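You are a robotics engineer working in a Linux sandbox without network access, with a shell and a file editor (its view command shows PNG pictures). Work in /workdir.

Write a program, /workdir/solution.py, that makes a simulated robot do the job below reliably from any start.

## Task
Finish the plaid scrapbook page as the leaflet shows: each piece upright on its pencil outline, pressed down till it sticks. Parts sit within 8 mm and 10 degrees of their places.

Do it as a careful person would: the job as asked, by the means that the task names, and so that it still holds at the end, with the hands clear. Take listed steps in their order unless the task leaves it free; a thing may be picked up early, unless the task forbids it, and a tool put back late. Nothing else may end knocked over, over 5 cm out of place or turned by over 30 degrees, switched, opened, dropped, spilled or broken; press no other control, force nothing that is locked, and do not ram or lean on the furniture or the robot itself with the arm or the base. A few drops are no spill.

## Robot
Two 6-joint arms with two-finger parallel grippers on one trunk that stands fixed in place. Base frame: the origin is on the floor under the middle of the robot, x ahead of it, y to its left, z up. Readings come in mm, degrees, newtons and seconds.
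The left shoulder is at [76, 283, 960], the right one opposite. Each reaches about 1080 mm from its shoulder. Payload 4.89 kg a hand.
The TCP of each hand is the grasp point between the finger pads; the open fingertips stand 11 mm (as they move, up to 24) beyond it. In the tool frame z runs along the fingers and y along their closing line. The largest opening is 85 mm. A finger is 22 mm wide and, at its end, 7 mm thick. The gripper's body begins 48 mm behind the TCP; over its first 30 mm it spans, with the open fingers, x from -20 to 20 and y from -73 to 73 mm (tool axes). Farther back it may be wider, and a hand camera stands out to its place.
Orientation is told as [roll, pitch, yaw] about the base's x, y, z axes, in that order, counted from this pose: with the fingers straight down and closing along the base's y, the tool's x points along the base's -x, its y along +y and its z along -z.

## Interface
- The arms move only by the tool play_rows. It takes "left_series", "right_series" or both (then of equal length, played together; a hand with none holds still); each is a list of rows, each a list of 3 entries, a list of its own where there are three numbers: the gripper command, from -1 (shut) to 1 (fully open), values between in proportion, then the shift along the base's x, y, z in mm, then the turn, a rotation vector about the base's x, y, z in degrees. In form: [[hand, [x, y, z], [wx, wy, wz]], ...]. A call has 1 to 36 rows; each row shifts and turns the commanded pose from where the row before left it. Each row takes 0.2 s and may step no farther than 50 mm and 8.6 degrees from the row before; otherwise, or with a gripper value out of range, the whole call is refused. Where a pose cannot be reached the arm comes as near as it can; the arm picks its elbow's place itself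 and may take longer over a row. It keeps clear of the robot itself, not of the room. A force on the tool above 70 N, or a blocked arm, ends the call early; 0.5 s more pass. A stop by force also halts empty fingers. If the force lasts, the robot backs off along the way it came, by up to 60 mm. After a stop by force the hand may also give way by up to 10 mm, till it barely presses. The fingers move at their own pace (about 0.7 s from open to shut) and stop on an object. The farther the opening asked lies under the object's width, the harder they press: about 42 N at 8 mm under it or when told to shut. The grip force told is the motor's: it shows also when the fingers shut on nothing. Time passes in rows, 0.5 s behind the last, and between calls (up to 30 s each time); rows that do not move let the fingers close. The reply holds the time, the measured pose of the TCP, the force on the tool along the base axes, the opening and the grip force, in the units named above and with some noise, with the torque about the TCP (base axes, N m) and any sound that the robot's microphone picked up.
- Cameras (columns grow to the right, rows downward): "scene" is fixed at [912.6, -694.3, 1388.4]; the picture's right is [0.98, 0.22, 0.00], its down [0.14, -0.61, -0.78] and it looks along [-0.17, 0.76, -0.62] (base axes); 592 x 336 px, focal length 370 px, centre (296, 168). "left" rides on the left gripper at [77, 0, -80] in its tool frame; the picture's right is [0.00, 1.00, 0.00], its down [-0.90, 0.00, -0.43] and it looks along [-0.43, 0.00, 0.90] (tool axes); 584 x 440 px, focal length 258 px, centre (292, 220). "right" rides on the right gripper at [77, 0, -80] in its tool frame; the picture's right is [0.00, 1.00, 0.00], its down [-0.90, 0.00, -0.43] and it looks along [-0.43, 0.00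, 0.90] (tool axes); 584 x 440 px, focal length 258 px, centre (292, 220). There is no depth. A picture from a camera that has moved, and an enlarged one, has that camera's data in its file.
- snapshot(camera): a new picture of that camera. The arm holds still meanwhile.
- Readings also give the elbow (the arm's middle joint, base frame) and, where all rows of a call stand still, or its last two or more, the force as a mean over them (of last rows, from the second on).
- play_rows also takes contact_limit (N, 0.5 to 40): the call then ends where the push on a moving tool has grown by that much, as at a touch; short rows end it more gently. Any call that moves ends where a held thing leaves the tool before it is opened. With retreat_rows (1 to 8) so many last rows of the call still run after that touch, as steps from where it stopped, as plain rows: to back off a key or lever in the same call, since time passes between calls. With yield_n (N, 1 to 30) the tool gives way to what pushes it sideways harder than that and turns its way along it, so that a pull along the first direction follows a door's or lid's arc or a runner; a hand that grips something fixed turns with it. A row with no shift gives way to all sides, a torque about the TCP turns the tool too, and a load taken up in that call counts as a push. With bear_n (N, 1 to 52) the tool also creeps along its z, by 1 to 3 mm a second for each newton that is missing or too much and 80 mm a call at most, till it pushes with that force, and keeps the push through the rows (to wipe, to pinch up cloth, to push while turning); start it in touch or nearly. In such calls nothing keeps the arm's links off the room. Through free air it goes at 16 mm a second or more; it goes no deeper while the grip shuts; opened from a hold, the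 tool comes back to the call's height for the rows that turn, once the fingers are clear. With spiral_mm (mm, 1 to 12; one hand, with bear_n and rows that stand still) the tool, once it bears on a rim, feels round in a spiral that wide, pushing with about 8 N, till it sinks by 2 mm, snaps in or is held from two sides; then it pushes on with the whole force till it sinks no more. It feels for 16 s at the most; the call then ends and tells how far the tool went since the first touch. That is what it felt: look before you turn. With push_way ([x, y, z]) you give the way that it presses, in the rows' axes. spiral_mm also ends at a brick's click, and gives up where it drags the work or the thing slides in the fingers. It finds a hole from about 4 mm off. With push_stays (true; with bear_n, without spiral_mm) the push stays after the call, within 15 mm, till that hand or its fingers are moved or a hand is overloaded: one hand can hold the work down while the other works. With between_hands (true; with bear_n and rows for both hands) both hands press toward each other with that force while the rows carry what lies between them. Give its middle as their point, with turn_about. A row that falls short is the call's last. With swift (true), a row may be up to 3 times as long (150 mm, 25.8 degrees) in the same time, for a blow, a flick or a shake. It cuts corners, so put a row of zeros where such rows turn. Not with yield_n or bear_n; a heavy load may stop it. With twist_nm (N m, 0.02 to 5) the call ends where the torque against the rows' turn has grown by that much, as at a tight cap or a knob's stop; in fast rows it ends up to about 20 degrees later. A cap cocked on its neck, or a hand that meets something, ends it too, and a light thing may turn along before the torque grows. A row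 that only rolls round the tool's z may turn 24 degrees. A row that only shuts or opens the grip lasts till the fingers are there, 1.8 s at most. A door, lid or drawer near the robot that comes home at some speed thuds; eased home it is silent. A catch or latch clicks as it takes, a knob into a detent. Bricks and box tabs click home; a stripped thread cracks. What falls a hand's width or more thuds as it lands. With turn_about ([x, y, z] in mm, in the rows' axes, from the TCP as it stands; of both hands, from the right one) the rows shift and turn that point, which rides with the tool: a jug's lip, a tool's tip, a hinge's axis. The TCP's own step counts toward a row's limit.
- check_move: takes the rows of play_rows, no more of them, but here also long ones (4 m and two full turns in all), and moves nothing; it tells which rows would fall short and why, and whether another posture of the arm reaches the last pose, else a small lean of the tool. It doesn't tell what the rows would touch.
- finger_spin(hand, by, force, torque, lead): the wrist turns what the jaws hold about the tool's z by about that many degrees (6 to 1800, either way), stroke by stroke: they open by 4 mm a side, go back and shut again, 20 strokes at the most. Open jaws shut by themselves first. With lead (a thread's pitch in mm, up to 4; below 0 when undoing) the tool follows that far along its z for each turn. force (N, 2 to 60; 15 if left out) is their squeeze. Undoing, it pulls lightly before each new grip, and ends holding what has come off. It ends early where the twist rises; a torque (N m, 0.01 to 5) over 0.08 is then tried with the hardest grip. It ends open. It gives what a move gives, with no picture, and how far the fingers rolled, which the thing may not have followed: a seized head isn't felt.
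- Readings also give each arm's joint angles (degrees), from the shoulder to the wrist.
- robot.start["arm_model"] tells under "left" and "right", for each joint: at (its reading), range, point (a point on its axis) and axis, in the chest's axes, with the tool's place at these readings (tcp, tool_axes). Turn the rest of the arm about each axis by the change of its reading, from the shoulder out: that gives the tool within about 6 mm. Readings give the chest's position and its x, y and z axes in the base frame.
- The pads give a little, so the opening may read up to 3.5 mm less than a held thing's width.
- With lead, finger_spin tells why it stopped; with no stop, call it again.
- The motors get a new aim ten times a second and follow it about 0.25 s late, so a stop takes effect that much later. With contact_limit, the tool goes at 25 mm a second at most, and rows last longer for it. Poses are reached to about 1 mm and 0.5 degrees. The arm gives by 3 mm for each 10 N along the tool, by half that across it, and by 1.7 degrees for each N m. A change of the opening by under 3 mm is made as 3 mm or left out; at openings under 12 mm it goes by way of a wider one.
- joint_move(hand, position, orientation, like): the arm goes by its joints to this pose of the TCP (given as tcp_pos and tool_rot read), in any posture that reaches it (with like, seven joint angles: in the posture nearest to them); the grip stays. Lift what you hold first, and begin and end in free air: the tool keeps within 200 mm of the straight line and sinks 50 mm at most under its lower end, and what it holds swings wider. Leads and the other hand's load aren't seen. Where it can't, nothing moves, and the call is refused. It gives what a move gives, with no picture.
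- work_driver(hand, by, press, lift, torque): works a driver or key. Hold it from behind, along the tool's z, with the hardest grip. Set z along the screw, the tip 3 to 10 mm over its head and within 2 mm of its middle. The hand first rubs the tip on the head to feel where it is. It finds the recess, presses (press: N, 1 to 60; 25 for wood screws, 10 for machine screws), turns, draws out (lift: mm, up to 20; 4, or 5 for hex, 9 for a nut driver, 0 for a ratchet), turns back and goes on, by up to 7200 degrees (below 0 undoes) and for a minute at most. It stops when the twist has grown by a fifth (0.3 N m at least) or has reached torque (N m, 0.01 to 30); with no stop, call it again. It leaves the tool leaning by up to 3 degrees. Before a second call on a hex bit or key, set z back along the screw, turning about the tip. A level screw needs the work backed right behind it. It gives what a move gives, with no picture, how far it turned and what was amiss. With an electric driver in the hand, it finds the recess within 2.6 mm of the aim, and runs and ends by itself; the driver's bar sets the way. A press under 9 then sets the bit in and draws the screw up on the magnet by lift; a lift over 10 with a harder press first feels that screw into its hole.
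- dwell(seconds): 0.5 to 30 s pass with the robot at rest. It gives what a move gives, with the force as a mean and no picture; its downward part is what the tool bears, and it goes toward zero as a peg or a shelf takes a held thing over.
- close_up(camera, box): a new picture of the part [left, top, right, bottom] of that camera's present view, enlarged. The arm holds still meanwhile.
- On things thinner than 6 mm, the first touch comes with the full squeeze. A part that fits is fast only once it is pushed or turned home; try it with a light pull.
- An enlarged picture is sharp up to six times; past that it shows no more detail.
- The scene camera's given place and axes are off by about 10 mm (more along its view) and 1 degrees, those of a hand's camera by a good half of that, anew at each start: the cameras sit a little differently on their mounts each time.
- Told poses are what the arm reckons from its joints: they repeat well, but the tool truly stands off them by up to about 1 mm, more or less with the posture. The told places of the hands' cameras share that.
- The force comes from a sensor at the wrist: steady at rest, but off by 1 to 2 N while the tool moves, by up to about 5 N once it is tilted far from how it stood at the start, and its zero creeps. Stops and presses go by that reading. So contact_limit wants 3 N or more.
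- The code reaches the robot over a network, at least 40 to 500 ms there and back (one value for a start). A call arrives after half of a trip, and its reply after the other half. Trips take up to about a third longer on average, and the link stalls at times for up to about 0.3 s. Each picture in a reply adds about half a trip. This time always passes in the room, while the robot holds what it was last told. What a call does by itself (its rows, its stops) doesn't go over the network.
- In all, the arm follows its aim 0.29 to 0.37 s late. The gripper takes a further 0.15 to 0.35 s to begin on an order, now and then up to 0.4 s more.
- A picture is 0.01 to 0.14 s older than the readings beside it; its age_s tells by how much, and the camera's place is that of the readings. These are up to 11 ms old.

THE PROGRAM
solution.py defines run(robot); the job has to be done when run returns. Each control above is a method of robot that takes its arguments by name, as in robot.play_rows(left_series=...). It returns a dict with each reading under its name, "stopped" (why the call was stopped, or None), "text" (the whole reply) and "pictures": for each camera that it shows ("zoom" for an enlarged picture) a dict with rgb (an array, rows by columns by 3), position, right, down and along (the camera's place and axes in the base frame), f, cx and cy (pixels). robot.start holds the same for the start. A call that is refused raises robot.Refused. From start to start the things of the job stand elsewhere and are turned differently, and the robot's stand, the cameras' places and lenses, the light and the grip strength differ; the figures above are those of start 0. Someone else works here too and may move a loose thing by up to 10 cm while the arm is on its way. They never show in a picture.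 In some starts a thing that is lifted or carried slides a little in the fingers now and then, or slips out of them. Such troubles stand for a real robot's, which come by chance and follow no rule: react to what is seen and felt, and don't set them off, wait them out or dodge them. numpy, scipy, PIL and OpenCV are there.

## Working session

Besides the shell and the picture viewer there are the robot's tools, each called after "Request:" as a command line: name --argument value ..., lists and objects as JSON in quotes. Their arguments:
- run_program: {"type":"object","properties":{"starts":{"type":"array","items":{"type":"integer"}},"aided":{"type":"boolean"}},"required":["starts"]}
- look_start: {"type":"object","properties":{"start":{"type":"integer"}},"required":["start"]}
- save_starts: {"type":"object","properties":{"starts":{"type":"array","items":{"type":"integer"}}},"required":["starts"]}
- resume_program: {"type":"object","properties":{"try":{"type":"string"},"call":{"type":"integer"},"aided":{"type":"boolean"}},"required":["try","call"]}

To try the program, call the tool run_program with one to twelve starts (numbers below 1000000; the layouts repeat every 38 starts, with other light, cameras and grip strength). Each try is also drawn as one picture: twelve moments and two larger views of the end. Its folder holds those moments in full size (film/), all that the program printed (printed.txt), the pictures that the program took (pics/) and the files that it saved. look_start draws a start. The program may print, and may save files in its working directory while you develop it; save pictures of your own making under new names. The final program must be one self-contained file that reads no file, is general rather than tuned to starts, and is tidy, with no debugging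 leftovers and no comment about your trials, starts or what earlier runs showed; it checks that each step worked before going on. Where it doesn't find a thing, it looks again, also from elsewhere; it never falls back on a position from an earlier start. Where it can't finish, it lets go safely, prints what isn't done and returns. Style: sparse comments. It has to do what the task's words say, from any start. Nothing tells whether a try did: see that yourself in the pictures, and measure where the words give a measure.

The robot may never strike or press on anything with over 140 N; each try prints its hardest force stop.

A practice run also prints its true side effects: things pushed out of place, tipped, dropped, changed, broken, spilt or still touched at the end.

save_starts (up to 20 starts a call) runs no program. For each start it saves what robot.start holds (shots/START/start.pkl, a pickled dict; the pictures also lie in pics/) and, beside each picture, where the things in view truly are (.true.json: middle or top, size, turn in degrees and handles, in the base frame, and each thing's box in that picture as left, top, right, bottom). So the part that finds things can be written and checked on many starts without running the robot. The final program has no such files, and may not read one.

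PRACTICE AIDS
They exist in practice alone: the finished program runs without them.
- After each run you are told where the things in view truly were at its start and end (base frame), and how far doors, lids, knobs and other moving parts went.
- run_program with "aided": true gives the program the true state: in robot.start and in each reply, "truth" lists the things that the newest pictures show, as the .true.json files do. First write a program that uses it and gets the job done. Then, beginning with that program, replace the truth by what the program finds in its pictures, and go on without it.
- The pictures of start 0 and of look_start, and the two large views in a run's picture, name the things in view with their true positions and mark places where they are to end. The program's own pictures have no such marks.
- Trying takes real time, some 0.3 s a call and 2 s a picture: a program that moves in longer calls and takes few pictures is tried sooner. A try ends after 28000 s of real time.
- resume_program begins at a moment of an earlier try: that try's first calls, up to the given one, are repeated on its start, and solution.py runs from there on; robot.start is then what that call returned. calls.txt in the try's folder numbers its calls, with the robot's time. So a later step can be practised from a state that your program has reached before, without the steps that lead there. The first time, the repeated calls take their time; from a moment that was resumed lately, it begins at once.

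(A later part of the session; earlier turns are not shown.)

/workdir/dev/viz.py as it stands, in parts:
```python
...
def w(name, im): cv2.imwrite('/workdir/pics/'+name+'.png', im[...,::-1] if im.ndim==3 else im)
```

```bash
cd /workdir; cat dev/art.py; cat dev/cal1.py; cat dev/at2.py; cat dev/viz.py
```

```text
def spin(deg):
    c, s = np.cos(np.radians(deg)), np.sin(np.radians(deg))
    return np.array([[c, -s], [s, c]])


def poly(*numbers):
    return np.reshape(numbers, (-1, 2)).astype(float)


def mirrored(*numbers):
    half = poly(*numbers)
    return np.vstack([half, half[::-1] * [-1, 1]])


def box(x0, y0, x1, y1):
    return poly(x0, y0, x1, y0, x1, y1, x0, y1)


def circle(x, y, r):
    return np.array([spin(a)[:, 0] * r + [x, y] for a in range(0, 360, 10)])


def stroke(x0, y0, x1, y1, width):
    side = np.array([y0 - y1, x1 - x0]) * width / 2 / np.hypot(x1 - x0, y1 - y0)
    return poly(x0, y0, x1, y1, x1, y1, x0, y0) + np.outer([1, 1, -1, -1], side)


def snowflake(y, size):
    spoke = stroke(0, 0, 0, 1, .23), stroke(0, .42, .29, .7, .21), stroke(0, .42, -.29, .7, .21)
    return [p @ spin(a) * size + [0, y] for a in range(0, 360, 60) for p in spoke]


def script(base, width, *stems):
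    return [stroke(x, base, x + .2 * h, base + h, width) for x, h in poly(*stems)]


RED, GREEN, WHITE, LIME = (186, 50, 52), (50, 115, 60), (228, 223, 208), (138, 188, 70)
BLUE, KRAFT, CREAM, DARK = (70, 103, 142), (218, 172, 100), (228, 215, 180), (45, 40, 36)
FIR, FLOOR, GOLD, RUST, GREY = (48, 66, 34), (58, 38, 27), (135, 98, 46), (135, 68, 42), (118, 110, 98)
TILE = mirrored(10.5, 19, 13.3, 17.8, 14.5, 15, 14.5, -15, 13.3, -17.8, 10.5, -19)
FRAME, MOUNT, PHOTO = box(-28.5, -41, 28.5, 41), box(-25.5, -38, 25.5, 38), box(-23.3, -35.6, 23.3, 35.6)

# Each piece from above in mm, as layers of (colour, polygons); the first polygon is its outline.
ART = {
    "tree snapshot": [
        (RED, FRAME), (WHITE, MOUNT), (GOLD, PHOTO), (FLOOR, box(-23.3, -35.6, 23.3, -17.6)),
        (FIR, poly(0, 31, 15, -18, -14, -18), box(6, -29, 17, -16)),
        (BLUE, box(-1.5, -31, 6.5, -21)), (RED, box(-3, -21, 4.5, -11))],
    "wreath snapshot": [
        (GREEN, FRAME), (WHITE, MOUNT), (RUST, PHOTO), (GOLD, box(-23.3, -17.6, 23.3, 0)),
        (FLOOR, box(-23.3, -35.6, 23.3, -17.6)), (FIR, circle(0, 8.5, 9)), (RUST, circle(0, 8.5, 4.2)),
        (GREEN, box(2.5, -27, 11, -17), box(-16, -24, -9, -15)), (BLUE, box(-7, -19, 2.5, -9)),
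        (RED, box(-11, -29.5, -4, -21))],
    "bauble": [
        (GREEN, mirrored(5.7, 33, 6.1, 23.3, 12, 19, 17, 13.8, 20, 8.3, 21, 3, 20, -2.6, 16.6, -8,
                         11, -13, 6, -17, 3, -22.5, .3, -33)),
        (DARK, box(-6, 23.3, 6, 33)), ((115, 165, 72), circle(0, 2.9, 11.8)), (WHITE, *snowflake(2.9, 9.9))],
    "striped ornament": [
        (RED, mirrored(7.8, 33, 8.3, 23.3, 15, 21.8, 19, 19, 21, 14, 20.8, 10, 18.5, 5.5, 15, 3.5, 14, 1,
                       15.5, -2, 19, -4.5, 20.6, -8.5, 20.4, -13, 17.5, -18, 12, -21.5, 0, -33)),
        (DARK, box(-8.3, 23.3, 8.3, 33)), (WHITE, box(-21, 5.2, 21, 19.3), box(-21, -18, 21, -4.4)),
        (GREEN, *[box(-15, y, 15, y + .8) for y in (9.6, -13.8)],
         *[circle(x, y, 1.3) for x in (-10.7, -2, 6.6) for y in (13.2, -10.2)])],
    "bell": [
        (LIME, mirrored(1.5, 29, 3, 27, 3.4, 23, 8.5, 18, 11.5, 11, 13, 0, 14.5, -8, 17.5, -14, 20.5, -18.5,
                        21, -21.5, 19, -23, 5.2, -23.4, 4.6, -27, 2, -29)),
        (RUST, box(-4, 23, 4, 29)), (FIR, box(-6, -29, 6, -23.4)),
        (WHITE, box(-11, -11, 11, -10.2), *[circle(x, -7.6, 1.3) for x in (-8, -1.7, 4.6, 11)])],
    "bow": [
        (RED, mirrored(3.5, 6, 9, 9, 14.5, 11, 17.5, 10.3, 18.9, 5, 18.5, 1.5, 15.7, -3, 12, -3, 11.6, -5,
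                       12.8, -6.2, 12.6, -8.6, 9.8, -11, 6.8, -10, 3, -4, 1, -3.3)),
        ((135, 42, 42), box(-3.4, -3.3, 3.4, 6)), (WHITE, stroke(4.5, 2, 13.5, 5.7, 1), stroke(-4.5, 2, -13.5, 5.7, 1))],
    "banner": [
        (CREAM, mirrored(62, 13, 54.2, 0, 62, -13)),
        ((160, 42, 45), box(-41, 5.4, -34, 7), box(-42, -6.6, -35, -5),
         *script(-6.4, 2.3, -43, 12, -34.6, 13, -29.3, 9, -25, 9, -17.8, 9, -10.5, 8, -6.2, 12, -1, 9, 3.8, 9,
                 8.4, 9, 13, 8, 17.7, 9, 24.4, 8, 31.5, 9, 36.4, 9, 41, 9))],
    "letter J": [
        (RED, TILE), (WHITE, box(-4, 8.6, 5, 13.5), poly(-1.8, 9, 3.4, 9, 3.4, -7.6, -.4, -13.4, -4.8, -13.2, -1.8, -7.6))],
    "letter U": [
        (GREEN, TILE), (WHITE, mirrored(0, -7.8, 2.8, -6.8, 3.9, -4, 3.9, 8.6, 1.6, 8.6, 1.6, 13.5, 11.2, 13.5,
                                        11.2, 8.6, 9, 8.6, 9, -5, 7.2, -10, 4, -12.7, 0, -13.5))],
    "letter L": [
        (RED, TILE), (WHITE, box(-10.6, 8.6, 1.2, 13.5), box(-7.4, -9, -2, 9), box(-10.6, -13.5, 11, -8.6),
                      box(5.2, -9, 11, -3.6))],
    "letter Y": [
        (GREEN, TILE), (WHITE, mirrored(0, 2.7, 3, 8.6, 1.4, 8.6, 1.4, 13.5, 11, 13.5, 11, 8.6, 9, 8.6, 2.4, -2.3,
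                                        2.4, -8.7, 5.1, -8.7, 5.1, -13.5))],
    "disc": [(BLUE, circle(0, 0, 17)), (WHITE, *snowflake(0, 14.3))],
    "tag": [
        (KRAFT, poly(-42, 12, -32, 22, 42, 22, 42, -22, -32, -22, -42, -12)), (RED, circle(-34.2, 0, 3.6)),
        (FLOOR, *[box(-25, y - .15, 36, y + .15) for y in (-2, -8.7, -15.4)], box(11.5, 6.7, 22, 8),
         *script(6.7, 1.8, -10, 10, -6.5, 6, -3, 6, .4, 9, 3.8, 6, 6.8, 6, 14.5, 9, 21.5, 9))],
}
import sys; sys.path.insert(0,'dev')
import numpy as np, cv2, pickle
from scipy.spatial.transform import Rotation as Rot
from scipy.optimize import least_squares
from scipy.ndimage import map_coordinates, gaussian_filter1d
from viz import w
def rz(a): return Rot.from_euler('z',a,degrees=True).as_matrix()
class View:
    def __init__(s,p,m,page,off=.5):
        A=np.array([p['right'],p['down'],p['along']]).T
        s.rgb=p['rgb']; s.f=p['f']*(1+(m[6] if len(m)>6 else 0)); s.c=np.array([p['cx'],p['cy']])-off
        Q=rz(page[3]).T
        s.pos=Q@(p['position']+A@m[:3]-page[:3]); s.A=Q@A@Rot.from_rotvec(np.radians(m[3:6])).as_matrix()
    def project(s,P):
        d=(P-s.pos)@s.A; return s.c+s.f*d[...,:2]/d[...,2:]
    def back(s,px,z=0):
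        d=np.concatenate([(px-s.c)/s.f,np.ones(px.shape[:-1]+(1,))],-1)@s.A.T
        return s.pos+d*((z-s.pos[2])/d[...,2:])
    def ortho(s,c,half,res,z=0):
        u=np.arange(-half[0]+res/2,half[0],res); v=-np.arange(-half[1]+res/2,half[1],res)
        P=np.stack(np.broadcast_arrays(c[0]+u[None,:],c[1]+v[:,None],z),-1)
        m=s.project(P).astype(np.float32)
        h,w=s.rgb.shape[:2]
        return cv2.remap(s.rgb,m[...,0],m[...,1],cv2.INTER_CUBIC),(m[...,0]>0)&(m[...,0]<w-1)&(m[...,1]>0)&(m[...,1]<h-1)
def edges(v,half,reach):
    g=v.rgb.max(2).astype(np.float32); out=[]
    t=np.arange(-reach-4,reach+4,.25)
    for k in range(4):
        n=rz(90*k)[:,0]; e=rz(90*k)[:,1]
        for c in np.linspace(-120,120,7):
            P=n*(half+t)[:,None,None]+e*(c+np.linspace(-18,18,19))[None,:,None]
            px=v.project(P)
            if px.min()<1 or px[...,0].max()>582 or px[...,1].max()>438: continue
            if px[...,1].max()>255: continue
            prof=map_coordinates(g,[px[...,1],px[...,0]],order=1).mean(1)
            d=-gaussian_filter1d(prof,3,order=1)
            i=16+np.argmax(d[16:-16])
            if prof[i-12]<1.2*prof[i+12]: continue
            j=np.clip((d[i-1]-d[i+1])/(2*(d[i-1]-2*d[i]+d[i+1])),-1,1)
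            out.append((v.project(n*(half+t[i]+j*.25)+e*c),n))
    return np.array([o[0] for o in out]),np.array([o[1] for o in out])
def calib(pics,page,usef=False,off=.5,zfix=None):
    x=np.r_[page,np.zeros(7),150]
    for reach in (14,5,2.5):
        obs=[edges(View(p,x[4:11],x[:4],off),x[11],reach) for p in pics]
        def res(x):
            r=[(View(p,x[4:11],x[:4],off).back(px)*n).sum(1)-x[11] for p,(px,n) in zip(pics,obs)]
            return np.concatenate(r+[x[4:7]/20,x[7:10]/2,[x[10]*(1 if usef else 1e4)],[(x[2]-zfix)*5 if zfix else 0]])
        x=least_squares(res,x,loss='soft_l1',f_scale=.4).x
    r=res(x); k=np.cumsum([0]+[len(o[0]) for o in obs])
    print(np.round(x,3),'rms',[ (k[i+1]-k[i],round(float(np.sqrt(np.mean(r[k[i]:k[i+1]]**2))),2)) for i in range(len(pics))])
    return x
if __name__=='__main__':
    np.set_printoptions(suppress=True,linewidth=200,legacy='1.25')
    S=pickle.load(open('runs/007_start4/shots.pkl','rb'))
    X={}
    for cam in('right','left'):
        pics=[s for s in S if s['tag']=='cal' and s['cam']==cam]
        for usef in(True,False):
            for z in (None,747.5):
                x=calib(pics,[682,24,747.5,-45],usef,zfix=z)
        X[cam]=x
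        ims=[View(p,x[4:11],x[:4]).ortho((0,0),(180,180),.8)[0] for p in pics]+[np.zeros((450,450,3),np.uint8)]
        w('cal_'+cam,np.vstack([np.hstack(ims[:4]),np.hstack(ims[4:])]))
    pickle.dump(X,open('dev/x7.pkl','wb'))
from cal1 import *
exec(open('dev/art.py').read())
def render(name,half,res):
    k=4/res; n=(int(2*half[0]*k),int(2*half[1]*k))
    def fill(im,p,c): cv2.fillPoly(im,[np.round(((p*[1,-1]+half)*k-.5)*16).astype(np.int32)],c,shift=4)
    im=np.zeros((n[1],n[0],3),np.uint8); m=np.zeros((n[1],n[0]),np.uint8)
    for c,*ps in ART[name]:
        for p in ps: fill(im,p,c)
    fill(m,ART[name][0][1],1); im[m==0]=GREY
    return cv2.resize(im,None,fx=.25,fy=.25,interpolation=cv2.INTER_AREA)
S=pickle.load(open('runs/007_start4/shots.pkl','rb')); X=pickle.load(open('dev/x7.pkl','rb'))
pos=[(300,110),(205,20),(270,20),(335,20),(400,20),(235,-85),(330,-85),(398,-85),(-370,75),(-370,-70),(-270,105),(-270,0),(-270,-105),(-200,100),(-200,0),(-200,-100)]
names=['banner','letter U','letter Y','letter J','letter L','tag','disc','disc','tree snapshot','wreath snapshot','bauble','striped ornament','bell','bow','bow','bow']
ims=[]
for p,c,n in zip([s for s in S if s['tag']=='piece'],pos,names):
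    x=X[p['cam']]; v=View(p,x[4:11],x[:4])
    if p['cam']=='right': c=np.array(c)+[.5,3.5+(c[0]-200)*.004]
    half=(90,22.5) if n=='banner' else (45,45)
    im,ok=v.ortho(c,half,.2,10.5)
    t=render(n,np.array(half),.2)
    im=(im*.5+t*.5).astype(np.uint8)
    if n=='banner': ban=np.hstack([im,t]); continue
    ims.append(im)
ims.append(ims[0]*0)
w('a',np.vstack([ban]+[np.hstack(ims[i:i+4]) for i in range(0,16,4)]))
# pencil outlines
x=X['left']; out=None
for p in [s for s in S if s['tag'] in('page',) and s['cam']=='left']:
    im,ok=View(p,x[4:11],x[:4]).ortho((0,0),(160,160),.25)
    if out is None: out=im.copy()
    out[ok]=im[ok]
g=np.log(out.max(2).astype(np.float32)+10)
line=cv2.GaussianBlur(cv2.morphologyEx(g,cv2.MORPH_BLACKHAT,np.ones((9,9))),(0,0),1.5)
from scipy.optimize import minimize
L=[('tree snapshot',-113,88,5),('wreath snapshot',-43,81,-4),('bauble',22,9,0),('striped ornament',72,-54,0),('bell',120,5,0),('bow',22,60,0),('bow',72,-3,0),('bow',120,52,0),('banner',-77,9,0),('letter J',-131,-37,0),('letter U',-94,-37,0),('letter L',-57,-37,0),('letter Y',-20,-37,0),('tag',-88,-106,3),('disc',12,-115,0),('disc',118,-115,0)]
for n,u,v,a in L:
    P=ART[n][0][1]; P=np.vstack([np.linspace(P[i-1],P[i],int(np.linalg.norm(P[i]-P[i-1]))+2)[:-1] for i in range(len(P))])
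    def f(q,line):
        Q=(P*q[3:5])@spin(q[2]).T+q[:2]
        return -map_coordinates(line,[(160-Q[:,1])*4-.5,(Q[:,0]+160)*4-.5],order=1).mean()
    q=np.array([u,v,a,.94,.94])
    for l in (cv2.GaussianBlur(line,(0,0),4),line):
        q=minimize(f,q,args=(l,),method='Nelder-Mead',options=dict(initial_simplex=np.vstack([q,q+np.diag([1,1,1,.02,.02])]))).x
    print(n,np.round(q,2))
    Q=P@spin(q[2]).T+q[:2]
    cv2.polylines(out,[np.round((Q*[1,-1]+160)*4).astype(np.int32)],True,(0,0,255),1)
w('b',out)
import numpy as np, cv2, pickle
U = np.array([.70711,-.70711,0]); V = np.array([.70711,.70711,0])
def proj(p, P):
    d = P - p['position']
    z = d @ p['along']
    return np.stack([p['cx'] + p['f']*(d@p['right'])/z, p['cy'] + p['f']*(d@p['down'])/z], -1)
def rect(p, o, ur, vr, res):
    u = np.arange(ur[0], ur[1], res); v = np.arange(vr[1], vr[0], -res)
    P = o + u[None,:,None]*U + v[:,None,None]*V
    m = (proj(p, P) - .5).astype(np.float32)
    im = cv2.remap(p['rgb'], m[...,0], m[...,1], cv2.INTER_LINEAR)
    h,w = p['rgb'].shape[:2]
    ok = (m[...,0]>0)&(m[...,0]<w-1)&(m[...,1]>0)&(m[...,1]<h-1)
    return im, ok
def mosaic(ps, o, ur, vr, res):
    out=None
    for p in ps:
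        im, ok = rect(p,o,ur,vr,res)
        if out is None: out = im.copy()
        out[ok]=im[ok]
    return out
def w(name, im): cv2.imwrite('/workdir/pics/'+name+'.png', im[...,::-1] if im.ndim==3 else im)
```

```bash
cd /workdir; ls start0/pics shots/0 shots/0/pics pics | head -80; cat dev/e6.py; cat shots/0/pics/000_right.true.json | head -c 2500; python3 -c "
import pickle
s=pickle.load(open('shots/0/start.pkl','rb'))
print(list(s)); print(s['arm_model'])"
```

```text
pics:
a.png
b.png
cal_left.png
cal_right.png
lg.png
page.png
rg.png
scenes_0.png
scenes_12.png
scenes_24.png
scenes_36.png

shots/0:
pics
start.pkl

shots/0/pics:
000_left.json
000_left.png
000_left.true.json
000_right.json
000_right.png
000_right.true.json
000_scene.json
000_scene.png
000_scene.true.json

start0/pics:
000_left.json
000_left.png
000_right.json
000_right.png
000_scene.json
000_scene.png
def run(robot):
    b=B(robot); L,R=b.L,b.Rt
    R.go([400,-330,1100],0,0,quiet=True)
    a=L
    def carry(name,src,dst,ang,W):
        a.go(b.at(*src,80),45,0,gap=W+12,quiet=True); a.sync()
        a.go(b.at(*src,10.5-4.5+tipz(W)),step=15,rest=1,quiet=True)
        a.go(gap=W-4,rest=1)
        a.go(b.at(*src,55),step=10,quiet=True)
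        a.go(b.at(*dst,55),45+ang,step=25,rest=1,quiet=True)
        a.go(b.at(*dst,tipz(W)+6),step=10,quiet=True)
        a.go(b.at(*dst,tipz(W)-3),step=1,contact_limit=3); tr(a,name)
        a.go(gap=W+5,rest=1,quiet=True)
        a.go(b.at(*dst,50),quiet=True)
    def press(at,F,rows=5):
        a.go(b.at(*at,45),gap=0,quiet=True); a.go(rest=2,quiet=True); a.sync()
        a.go(b.at(*at,5+24.2+1.5),step=8,quiet=True)
        print('PRESS',F,rows)
        a.go(rest=rows,bear_n=F); a.sync()
        a.go(b.at(*at,60),quiet=True); a.sync()
    def nudge(name,start,d,n=6):
        a.go(b.at(*start,50),gap=0,quiet=True); a.go(rest=2,quiet=True); a.sync()
        a.go(b.at(*start,24.2+1.8),step=8,quiet=True); tr(a,name)
        out=[]
        for i in range(n):
            r=a.go(a.p+d[0]*U+d[1]*V,rest=3,quiet=True)
            F=np.array(r['left_mean force']); q=np.array(a.get('tcp_pos'))-b.o
            out.append((round(q@U,1),round(q@V,1),round(F@U,2),round(F@V,2),F[2]))
            if np.hypot(F[0],F[1])>12: break
        print('NUDGE',out); tr(a,name)
        a.go(b.at(*start,24.2+1.8),quiet=True)
        a.go(b.at(*start,50),quiet=True)
    carry('snapshot',(-370,75),(-113,88),5,57)
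    press((-113,88),45,25)
    nudge('snapshot',(-113+28.6+7+2,88+3),(-1,0))
    carry('snapshot',(-370,-70),(-43,80),-4,57)
    for p in ((-43,80),(-43,105),(-43,55),(-58,80),(-28,80)): press(p,25,5)
    nudge('snapshot',(-43+28.6+7+2,80-2.5),(-1,0))
    carry('bauble',(-270,108),(22,10.5),0,42)
    press((22,10),10,5)
    nudge('bauble',(22+21+7+2,10.5),(-1,0))
    a.go(b.at(0,0,100),gap=85)
    b.save()
{"time_s": 0.0, "things": [{"name": "chipboard bauble", "centre": [601.0, 325.0, 755.0], "size": [42.0, 66.0, 5.0], "yaw": -45.0, "tilt": 0, "foot_top_z": [753.0, 758.0]}, {"name": "striped ornament", "centre": [527.0, 251.0, 755.0], "size": [42.0, 66.0, 5.0], "yaw": -45.0, "tilt": 0, "foot_top_z": [753.0, 758.0], "box": [561, 131, 584, 169]}, {"name": "chipboard bell", "centre": [453.0, 177.0, 755.0], "size": [42.0, 58.0, 5.0], "yaw": -45.0, "tilt": 0, "foot_top_z": [753.0, 758.0], "box": [527, 61, 564, 108]}, {"name": "chipboard bow", "centre": [647.0, 272.0, 755.0], "size": [38.0, 22.0, 5.0], "yaw": -45.0, "tilt": 0, "foot_top_z": [753.0, 758.0], "box": [544, 217, 570, 237]}, {"name": "chipboard bow", "centre": [576.0, 201.0, 755.0], "size": [38.0, 22.0, 5.0], "yaw": -45.0, "tilt": 0, "foot_top_z": [753.0, 758.0], "box": [517, 172, 546, 196]}, {"name": "chipboard bow", "centre": [505.0, 131.0, 755.0], "size": [38.0, 22.0, 5.0], "yaw": -45.0, "tilt": 0, "foot_top_z": [753.0, 758.0], "box": [486, 120, 516, 147]}, {"name": "matted snapshot", "centre": [509.0, 375.0, 755.0], "size": [57.0, 82.0, 5.0], "yaw": -45.0, "tilt": 0, "foot_top_z": [753.0, 758.0]}, {"name": "matted snapshot", "centre": [407.0, 272.0, 755.0], "size": [57.0, 82.0, 5.0], "yaw": -45.0, "tilt": 0, "foot_top_z": [753.0, 758.0]}, {"name": "title banner", "centre": [1008.0, -74.0, 755.0], "size": [124.0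, 26.0, 5.0], "yaw": -45.0, "tilt": 0, "foot_top_z": [753.0, 758.0], "box": [301, 353, 351, 383]}, {"name": "letter j tile", "centre": [969.0, -163.0, 755.0], "size": [29.0, 38.0, 5.0], "yaw": -45.0, "tilt": 0, "foot_top_z": [753.0, 758.0], "box": [275, 349, 295, 364]}, {"name": "letter u tile", "centre": [877.0, -71.0, 755.0], "size": [29.0, 38.0, 5.0], "yaw": -45.0, "tilt": 0, "foot_top_z": [753.0, 758.0], "box": [320, 318, 342, 335]}, {"name": "letter l tile", "centre": [1015.0, -209.0, 755.0], "size": [29.0, 38.0, 5.0], "yaw": -45.0, "tilt": 0, "foot_top_z": [753.0, 758.0], "box": [255, 363, 275, 377]}, {"name": "letter y tile", "centre": [923.0, -117.0, 755.0], "size": [29.0, 38.0, 5.0], "yaw": -45.0, "tilt": 0, "foot_top_z": [753.0, 758.0], "box": [297, 334, 318, 350]}, {"name": "date tag", "centre": [824.0, -166.0, 755.0], "size": [84.0, 44.0, 5.0], "yaw": -45.0, "tilt": 0, "foot_top_z": [753.0, 758.0], "box": [260, 290, 303, 323]}, {"name": "snowflake disc", "centre": [891.0, -233.0, 755.0], "size": [34.0, 34.0, 5.0], "yaw": -45.0, "tilt": 0, "foot_top_z": [753.0, 758.0], "box": [241,['stopped', 'text', 'time_s', 'left_tcp_pos', 'left_tool_rot', 'left_wrist_force', 'left_moment', 'left_finger_gap', 'left_grip_force', 'left_joint angles', 'left_elbow', 'right_tcp_pos', 'right_tool_rot', 'right_wrist_force', 'right_moment', 'right_finger_gap', 'right_grip_force', 'right_joint angles', 'right_elbow', 'chest position', 'chest axes', 'pictures', 'arm_model']
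{'left': {'at': [-6.5, 8.6, 0.0, 103.84, 112.38, 89.85, -6.46], 'range': [[-170.0, 170.0], [-95.0, 112.0], [0.0, 0.0], [2.0, 164.0], [-66.0, 273.0], [-170.0, 170.0], [-175.0, 175.0]], 'point': [[60.0, 420.0, 0.0], [75.6, 282.9, 0.0], [75.6, 282.9, 0.0], [124.0, 420.2, 420.2], [483.9, 461.3, 270.6], [498.3, 335.1, 270.6], [597.6, 346.2, 170.4]], 'axis': [[0.0, 0.0, -1.0], [-0.1133, 0.9936, 0.0], [0.0, 0.0, 0.0], [-0.1133, 0.9936, 0.0], [0.1133, -0.9936, 0.0], [0.9936, 0.1133, -0.0011], [0.0008, 0.0027, 1.0]], 'slides': [False, False, False, False, False, False, False], 'tcp': [597.5, 345.8, 28.4], 'tool_axes': [[-1.0, -0.0008, 0.0008], [-0.0008, 1.0, -0.0027], [-0.0008, -0.0027, -1.0]]}, 'right': {'at': [15.26, 7.33, 0.0, 96.99, 104.33, 89.98, 15.25], 'range': [[-170.0, 170.0], [-95.0, 112.0], [0.0, 0.0], [2.0, 164.0], [-66.0, 273.0], [-170.0, 170.0], [-175.0, 175.0]], 'point': [[60.0, -420.0, 0.0], [23.7, -286.9, 0.0], [23.7, -286.9, 0.0], [110.5, -399.0, 421.5], [476.9, -299.0, 324.6], [443.5, -176.5, 324.6], [540.0, -150.1, 224.6]], 'axis': [[0.0, 0.0, 1.0], [-0.2632, 0.9647, 0.0], [0.0, 0.0, 0.0], [-0.2632, 0.9647, 0.0], [0.2632, -0.9647, 0.0], [-0.9647, -0.2632, -0.0001], [0.0, 0.0005, -1.0]], 'slides': [False, False, False, False, False, False, False], 'tcp': [540.0, -150.1, 82.5], 'tool_axes': [[-1.0, -0.0002, 0.0], [-0.0002, 1.0, 0.0005], [0.0, 0.0005, -1.0]]}}
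```

View /workdir/start0/pics/000_scene.png

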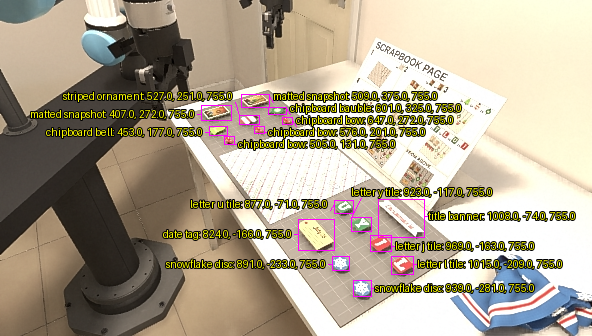

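```bash
cd /workdir; ls -la pics runs/*/ | head -90; ls runs/002_start1/pics | head -40; cut -c1-260 runs/010_start0/printed.txt | head -70
```

```text
pics:
total 27824
drwxr-xr-x 2 agent agent    4096 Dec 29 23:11 .
drwxr-xr-x 7 agent agent    4096 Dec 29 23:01 ..
-rw-r--r-- 1 agent agent 2265237 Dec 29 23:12 a.png
-rw-r--r-- 1 agent agent 2891967 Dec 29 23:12 b.png
-rw-r--r-- 1 agent agent 2595413 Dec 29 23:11 cal_left.png
-rw-r--r-- 1 agent agent 2858638 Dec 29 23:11 cal_right.png
-rw-r--r-- 1 agent agent 1483684 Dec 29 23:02 lg.png
-rw-r--r-- 1 agent agent 2263491 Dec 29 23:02 page.png
-rw-r--r-- 1 agent agent 1471190 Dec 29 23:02 rg.png
-rw-r--r-- 1 agent agent 3989990 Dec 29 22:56 scenes_0.png
-rw-r--r-- 1 agent agent 4011657 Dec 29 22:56 scenes_12.png
-rw-r--r-- 1 agent agent 3991141 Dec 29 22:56 scenes_24.png
-rw-r--r-- 1 agent agent  632414 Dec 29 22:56 scenes_36.png

runs/002_start1/:
total 12
drwxr-xr-x  3 agent agent 4096 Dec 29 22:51 .
drwxr-xr-x 10 agent agent 4096 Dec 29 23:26 ..
drwxr-xr-x  2 agent agent 4096 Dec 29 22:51 pics

runs/004_start0/:
total 976
drwxr-xr-x  4 agent agent   4096 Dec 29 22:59 .
drwxr-xr-x 10 agent agent   4096 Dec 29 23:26 ..
-rw-r--r--  1 agent agent    102 Jan  1  1970 calls.txt
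drwxr-xr-x  2 agent agent   4096 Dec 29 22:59 film
-rw-r--r--  1 agent agent 968396 Jan  1  1970 film.png
drwxr-xr-x  2 agent agent   4096 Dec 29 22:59 pics
-rw-r--r--  1 agent agent    298 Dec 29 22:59 printed.txt
-rw-r--r--  1 agent agent    410 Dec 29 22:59 solution.py

runs/005_start1/:
total 17792
drwxr-xr-x  4 agent agent     4096 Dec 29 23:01 .
drwxr-xr-x 10 agent agent     4096 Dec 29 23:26 ..
-rw-r--r--  1 agent agent      493 Jan  1  1970 calls.txt
drwxr-xr-x  2 agent agent     4096 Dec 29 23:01 film
-rw-r--r--  1 agent agent  1215705 Jan  1  1970 film.png
drwxr-xr-x  2 agent agent     4096 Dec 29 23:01 pics
-rw-r--r--  1 agent agent     3576 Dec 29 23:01 printed.txt
-rw-r--r--  1 agent agent 16971615 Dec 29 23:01 shots.pkl
-rw-r--r--  1 agent agent     2861 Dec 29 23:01 solution.py

runs/006_start1/:
total 13424
drwxr-xr-x  4 agent agent     4096 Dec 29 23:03 .
drwxr-xr-x 10 agent agent     4096 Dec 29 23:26 ..
-rw-r--r--  1 agent agent      694 Jan  1  1970 calls.txt
drwxr-xr-x  2 agent agent     4096 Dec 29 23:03 film
-rw-r--r--  1 agent agent  1359032 Jan  1  1970 film.png
drwxr-xr-x  2 agent agent     4096 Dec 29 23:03 pics
-rw-r--r--  1 agent agent    13360 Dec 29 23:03 printed.txt
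-rw-r--r--  1 agent agent 12343001 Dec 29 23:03 shots.pkl
-rw-r--r--  1 agent agent     4028 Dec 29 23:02 solution.py

runs/007_start4/:
total 43080
drwxr-xr-x  4 agent agent     4096 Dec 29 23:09 .
drwxr-xr-x 10 agent agent     4096 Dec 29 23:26 ..
-rw-r--r--  1 agent agent     2410 Jan  1  1970 calls.txt
drwxr-xr-x  2 agent agent     4096 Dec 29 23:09 film
-rw-r--r--  1 agent agent  1519485 Jan  1  1970 film.png
drwxr-xr-x  2 agent agent     4096 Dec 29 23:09 pics
-rw-r--r--  1 agent agent     4950 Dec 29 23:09 printed.txt
-rw-r--r--  1 agent agent 42556980 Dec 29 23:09 shots.pkl
-rw-r--r--  1 agent agent     4805 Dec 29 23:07 solution.py

runs/008_start0/:
total 25652
drwxr-xr-x  4 agent agent     4096 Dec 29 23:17 .
drwxr-xr-x 10 agent agent     4096 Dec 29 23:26 ..
-rw-r--r--  1 agent agent     3121 Jan  1  1970 calls.txt
drwxr-xr-x  2 agent agent     4096 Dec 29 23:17 film
-rw-r--r--  1 agent agent  1464877 Jan  1  1970 film.png
drwxr-xr-x  2 agent agent     4096 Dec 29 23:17 pics
-rw-r--r--  1 agent agent    10964 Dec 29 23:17 printed.txt
-rw-r--r--  1 agent agent 24759833 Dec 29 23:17 shots.pkl
-rw-r--r--  1 agent agent     4994 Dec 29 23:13 solution.py

runs/009_start0/:
total 30256
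drwxr-xr-x  4 agent agent     4096 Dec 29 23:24 .
drwxr-xr-x 10 agent agent     4096 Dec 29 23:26 ..
-rw-r--r--  1 agent agent     5217 Jan  1  1970 calls.txt
drwxr-xr-x  2 agent agent     4096 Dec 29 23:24 film
-rw-r--r--  1 agent agent  1526617 Jan  1  1970 film.png
drwxr-xr-x  2 agent agent     4096 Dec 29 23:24 pics
-rw-r--r--  1 agent agent    13232 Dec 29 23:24 printed.txt
000_left.json
000_left.png
000_right.json
000_right.png
000_scene.json
000_scene.png
left t 7.4 to [509.5 375.  773.2] 45.0 0.2 -> [509.8, 375.4, 772.6] [0.0, 0.2, 44.9] F [0.3, 0.4, 0.3] gap 57.4 19.6  []
left t 15.4 to [700.4 202.5 764.2] 50 0.2 -> [701.7, 202.1, 767.8] [-0.2, -0.1, 49.9] F [-0.2, 0.7, 0.2] gap 57.4 20.2 stopped in row 7 (left hand): the force on the tool changed by as much []
   TRUTH snapshot [(-111.5, 87.4, 751.0, 5.0, 0, [748.0, 753.0]), (-369.6, -70.3, 755.0, 0.0, 0, [753.0, 758.0])]
PRESS 45 25
left t 28.6 to [700.4 202.5 778.2] 49.9 0.2 -> [702.6, 202.1, 775.6] [-0.5, -0.1, 49.9] F [-6.7, 1.6, 44.4] gap 0.0 32.0  []
   TRUTH snapshot [(-110.1, 88.8, 750.0, 5.0, 0, [748.0, 753.0]), (-369.6, -70.3, 755.0, 0.0, 0, [753.0, 758.0])]
NUDGE [(-75.3, 90.8, 0.04, 0.15, 0.22), (-76.5, 90.9, 0.92, 0.79, 1.75), (-77.2, 90.3, 2.22, 0.91, 4.0), (-78.4, 90.6, 2.74, -0.22, 5.34), (-78.6, 90.6, 2.89, -0.46, 5.4), (-80.1, 90.5, 3.47, 0.22, 5.65)]
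   TRUTH snapshot [(-112.9, 88.8, 750.0, 5.0, 0, [748.0, 753.0]), (-369.6, -70.3, 755.0, 0.0, 0, [753.0, 758.0])]
left t 51.9 to [407.  272.5 773.2] 45.3 -0.2 -> [407.2, 272.3, 773.3] [0.2, 0.0, 45.3] F [-0.3, 0.9, 0.6] gap 57.4 19.5  []
left t 60.8 to [744.2 147.3 764.2] 41 -0.2 -> [744.8, 147.6, 768.2] [0.2, -0.2, 41.0] F [0.4, 0.6, -0.2] gap 57.4 20.1 stopped in row 8 (left hand): the force on the tool changed by as much []
   TRUTH snapshot [(-113.7, 88.1, 750.0, 5.0, 0, [748.0, 753.0]), (-43.7, 80.3, 751.0, -4.0, 0, [748.0, 753.0])]
PRESS 25 5
left t 70.0 to [744.2 147.3 778.2] 41.0 -0.1 -> [744.9, 147.2, 775.9] [-0.3, 0.0, 41.0] F [-6.7, 2.7, 25.0] gap 0.0 32.4  []
PRESS 25 5
left t 76.6 to [761.9 165.  778.2] 41.0 -0.1 -> [762.5, 164.9, 775.8] [0.0, -0.2, 40.9] F [-6.4, 2.9, 24.7] gap 0.0 31.8  []
PRESS 25 5
left t 83.2 to [726.6 129.6 778.2] 40.9 0.0 -> [727.4, 129.9, 775.8] [0.0, -0.2, 41.0] F [-6.0, 2.6, 24.2] gap 0.0 32.2  []
PRESS 25 5
left t 89.7 to [733.6 157.9 778.2] 40.9 -0.3 -> [734.0, 157.7, 776.0] [0.0, -0.2, 40.9] F [-6.5, 2.8, 25.0] gap 0.0 31.8  []
PRESS 25 5
left t 96.2 to [754.9 136.7 778.2] 40.9 -0.2 -> [755.3, 136.9, 775.9] [-0.1, -0.2, 40.9] F [-6.7, 3.0, 25.5] gap 0.0 32.1  []
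   TRUTH snapshot [(-111.5, 88.8, 750.0, 5.0, 0, [748.0, 753.0]), (-41.5, 81.0, 750.0, -4.0, 0, [748.0, 753.0])]
NUDGE [(-6.6, 78.3, -0.04, 0.18, 0.42), (-7.9, 77.9, 0.68, 0.28, 0.36), (-8.6, 78.5, 0.81, -0.02, 0.27), (-9.9, 78.1, 0.76, 0.04, 0.45), (-9.9, 78.1, 0.57, 0.16, 0.41), (-11.3, 77.6, 0.37, 0.33, 0.9)]
   TRUTH snapshot [(-115.8, 87.4, 750.0, 6.0, 0, [748.0, 753.0]), (-45.8, 81.0, 750.0, -4.0, 0, [748.0, 753.0])]
left t 118.6 to [603.5 327.6 775.9] 44.8 -0.1 -> [604.2, 327.3, 775.7] [0.1, 0.0, 44.8] F [0.4, 0.3, 0.4] gap 41.4 20.4  []
left t 127.2 to [741.1  52.2 766.9] 45 -0.1 -> [741.9, 51.5, 770.6] [0.2, 0.0, 45.3] F [0.4, 0.1, 0.7] gap 41.4 20.3 stopped in row 7 (left hand): the force on the tool changed by as much []
   TRUTH bauble [(22.8, 6.8, 751.0, 1.0, 0, [748.0, 753.0])]
PRESS 10 5
left t 136.6 to [740.7  51.9 778.2] 45.3 0.0 -> [740.6, 51.5, 776.1] [-0.2, 0.2, 45.3] F [-2.5, 1.5, 8.9] gap 0.0 31.5  []
   TRUTH bauble [(22.8, 6.8, 750.0, 1.0, 0, [748.0, 753.0])]
NUDGE [(52.2, 11.1, -0.05, 0.37, 0.2), (50.8, 10.7, 0.18, 0.25, 0.18), (49.9, 11.4, 0.51, 0.04, 0.27), (48.8, 10.8, 0.81, 0.22, 0.3), (48.1, 11.1, 1.03, -0.12, 0.37), (46.9, 10.9, 0.62, 0.3, 0.39)]
   TRUTH bauble [(20.0, 6.8, 750.0, 0.0, 0, [748.0, 753.0])]
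left t 154.7 to [718.1  60.4 847.5] 45.3 0.0 -> [718.2, 60.0, 847.6] [0.0, 0.0, 45.3] F [0.8, 0.3, -0.4] gap 82.8 0.0  []
```

```bash
cd /workdir; python3 - <<'E'
import pickle,sys
sys.path.insert(0,'dev')
from viz import *
for r in ('005_start1','006_start1'):
    S=pickle.load(open(f'runs/{r}/shots.pkl','rb'))
    print(r,[(i,s['tag'],s['cam'],s['box']) for i,s in enumerate(S)])
E
ls runs/004_start0/pics runs/005_start1/pics; cat runs/004_start0/solution.py
```

```text
005_start1 [(0, 'leftgroup', 'left', None), (1, 'leftgroup', 'left', [60, 10, 230, 138]), (2, 'leftgroup', 'left', [60, 135, 230, 263]), (3, 'leftgroup', 'left', [210, 10, 380, 138]), (4, 'leftgroup', 'left', [210, 135, 380, 263]), (5, 'leftgroup', 'left', [360, 10, 530, 138]), (6, 'leftgroup', 'left', [360, 135, 530, 263]), (7, 'page', 'right', None), (8, 'page', 'right', [60, 10, 230, 138]), (9, 'page', 'right', [60, 135, 230, 263]), (10, 'page', 'right', [210, 10, 380, 138]), (11, 'page', 'right', [210, 135, 380, 263]), (12, 'page', 'right', [360, 10, 530, 138]), (13, 'page', 'right', [360, 135, 530, 263]), (14, 'leaflet', 'right', None), (15, 'rightgroup', 'right', None), (16, 'rightgroup', 'right', [60, 10, 230, 138]), (17, 'rightgroup', 'right', [60, 135, 230, 263]), (18, 'rightgroup', 'right', [210, 10, 380, 138]), (19, 'rightgroup', 'right', [210, 135, 380, 263]), (20, 'rightgroup', 'right', [360, 10, 530, 138]), (21, 'rightgroup', 'right', [360, 135, 530, 263])]
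006_start1 [(0, 'leaflet', 'right', None), (1, 'leaflet', 'right', [170, 185, 268, 259]), (2, 'leaflet', 'right', [245, 185, 343, 259]), (3, 'leaflet', 'right', [320, 185, 418, 259]), (4, 'leaflet', 'right', [170, 235, 268, 309]), (5, 'leaflet', 'right', [245, 235, 343, 309]), (6, 'leaflet', 'right', [320, 235, 418, 309]), (7, 'leaflet', 'right', [170, 290, 268, 364]), (8, 'leaflet', 'right', [245, 290, 343, 364]), (9, 'leaflet', 'right', [320, 290, 418, 364]), (10, 'side', 'right', None), (11, 'side', 'right', [216, 219, 356, 324]), (12, 'side', 'right', [106, 219, 245, 324]), (13, 'side', 'right', [264, 240, 360, 312]), (14, 'side', 'right', [210, 250, 286, 307]), (15, 'touch', 'right', None)]
runs/004_start0/pics:
000_left.json
000_left.png
000_right.json
000_right.png
000_scene.json
000_scene.png
001_zoom.json
001_zoom.png
002_zoom.json
002_zoom.png
003_zoom.json
003_zoom.png
004_zoom.json
004_zoom.png
005_zoom.json
005_zoom.png
006_zoom.json
006_zoom.png

runs/005_start1/pics:
000_left.json
000_left.png
000_right.json
000_right.png
000_scene.json
000_scene.png
003_left.json
003_left.png
004_zoom.json
004_zoom.png
005_zoom.json
005_zoom.png
006_zoom.json
006_zoom.png
007_zoom.json
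007_zoom.png
008_zoom.json
008_zoom.png
009_zoom.json
009_zoom.png
012_right.json
012_right.png
013_zoom.json
013_zoom.png
014_zoom.json
014_zoom.png
015_zoom.json
015_zoom.png
016_zoom.json
016_zoom.png
017_zoom.json
017_zoom.png
018_zoom.json
018_zoom.png
021_right.json
021_right.png
023_right.json
023_right.png
025_zoom.json
025_zoom.png
026_zoom.json
026_zoom.png
027_zoom.json
027_zoom.png
028_zoom.json
028_zoom.png
029_zoom.json
029_zoom.png
030_zoom.json
030_zoom.png
import numpy as np
def run(robot):
    r = robot.close_up(camera='scene', box=[345, 30, 515, 220])
    print(r['text'])
    print({k:(v if k!='rgb' else v.shape) for k,v in r['pictures']['zoom'].items()})
    for box in ([350,40,450,120],[420,60,510,150],[345,100,435,170],[390,130,490,215]):
        r = robot.close_up(camera='scene', box=box)
    r = robot.close_up(camera='scene', box=[215, 120, 375, 230])
```

```bash
cd /workdir; python3 - <<'E'
import pickle,sys
sys.path.insert(0,'dev')
from viz import *
S=pickle.load(open(f'runs/006_start1/shots.pkl','rb'))
ims=[S[i]['rgb'] for i in range(1,10)]
w('a',np.vstack([np.hstack(ims[i:i+3]) for i in (0,3,6)]))
E
```

```text
(no output)
```

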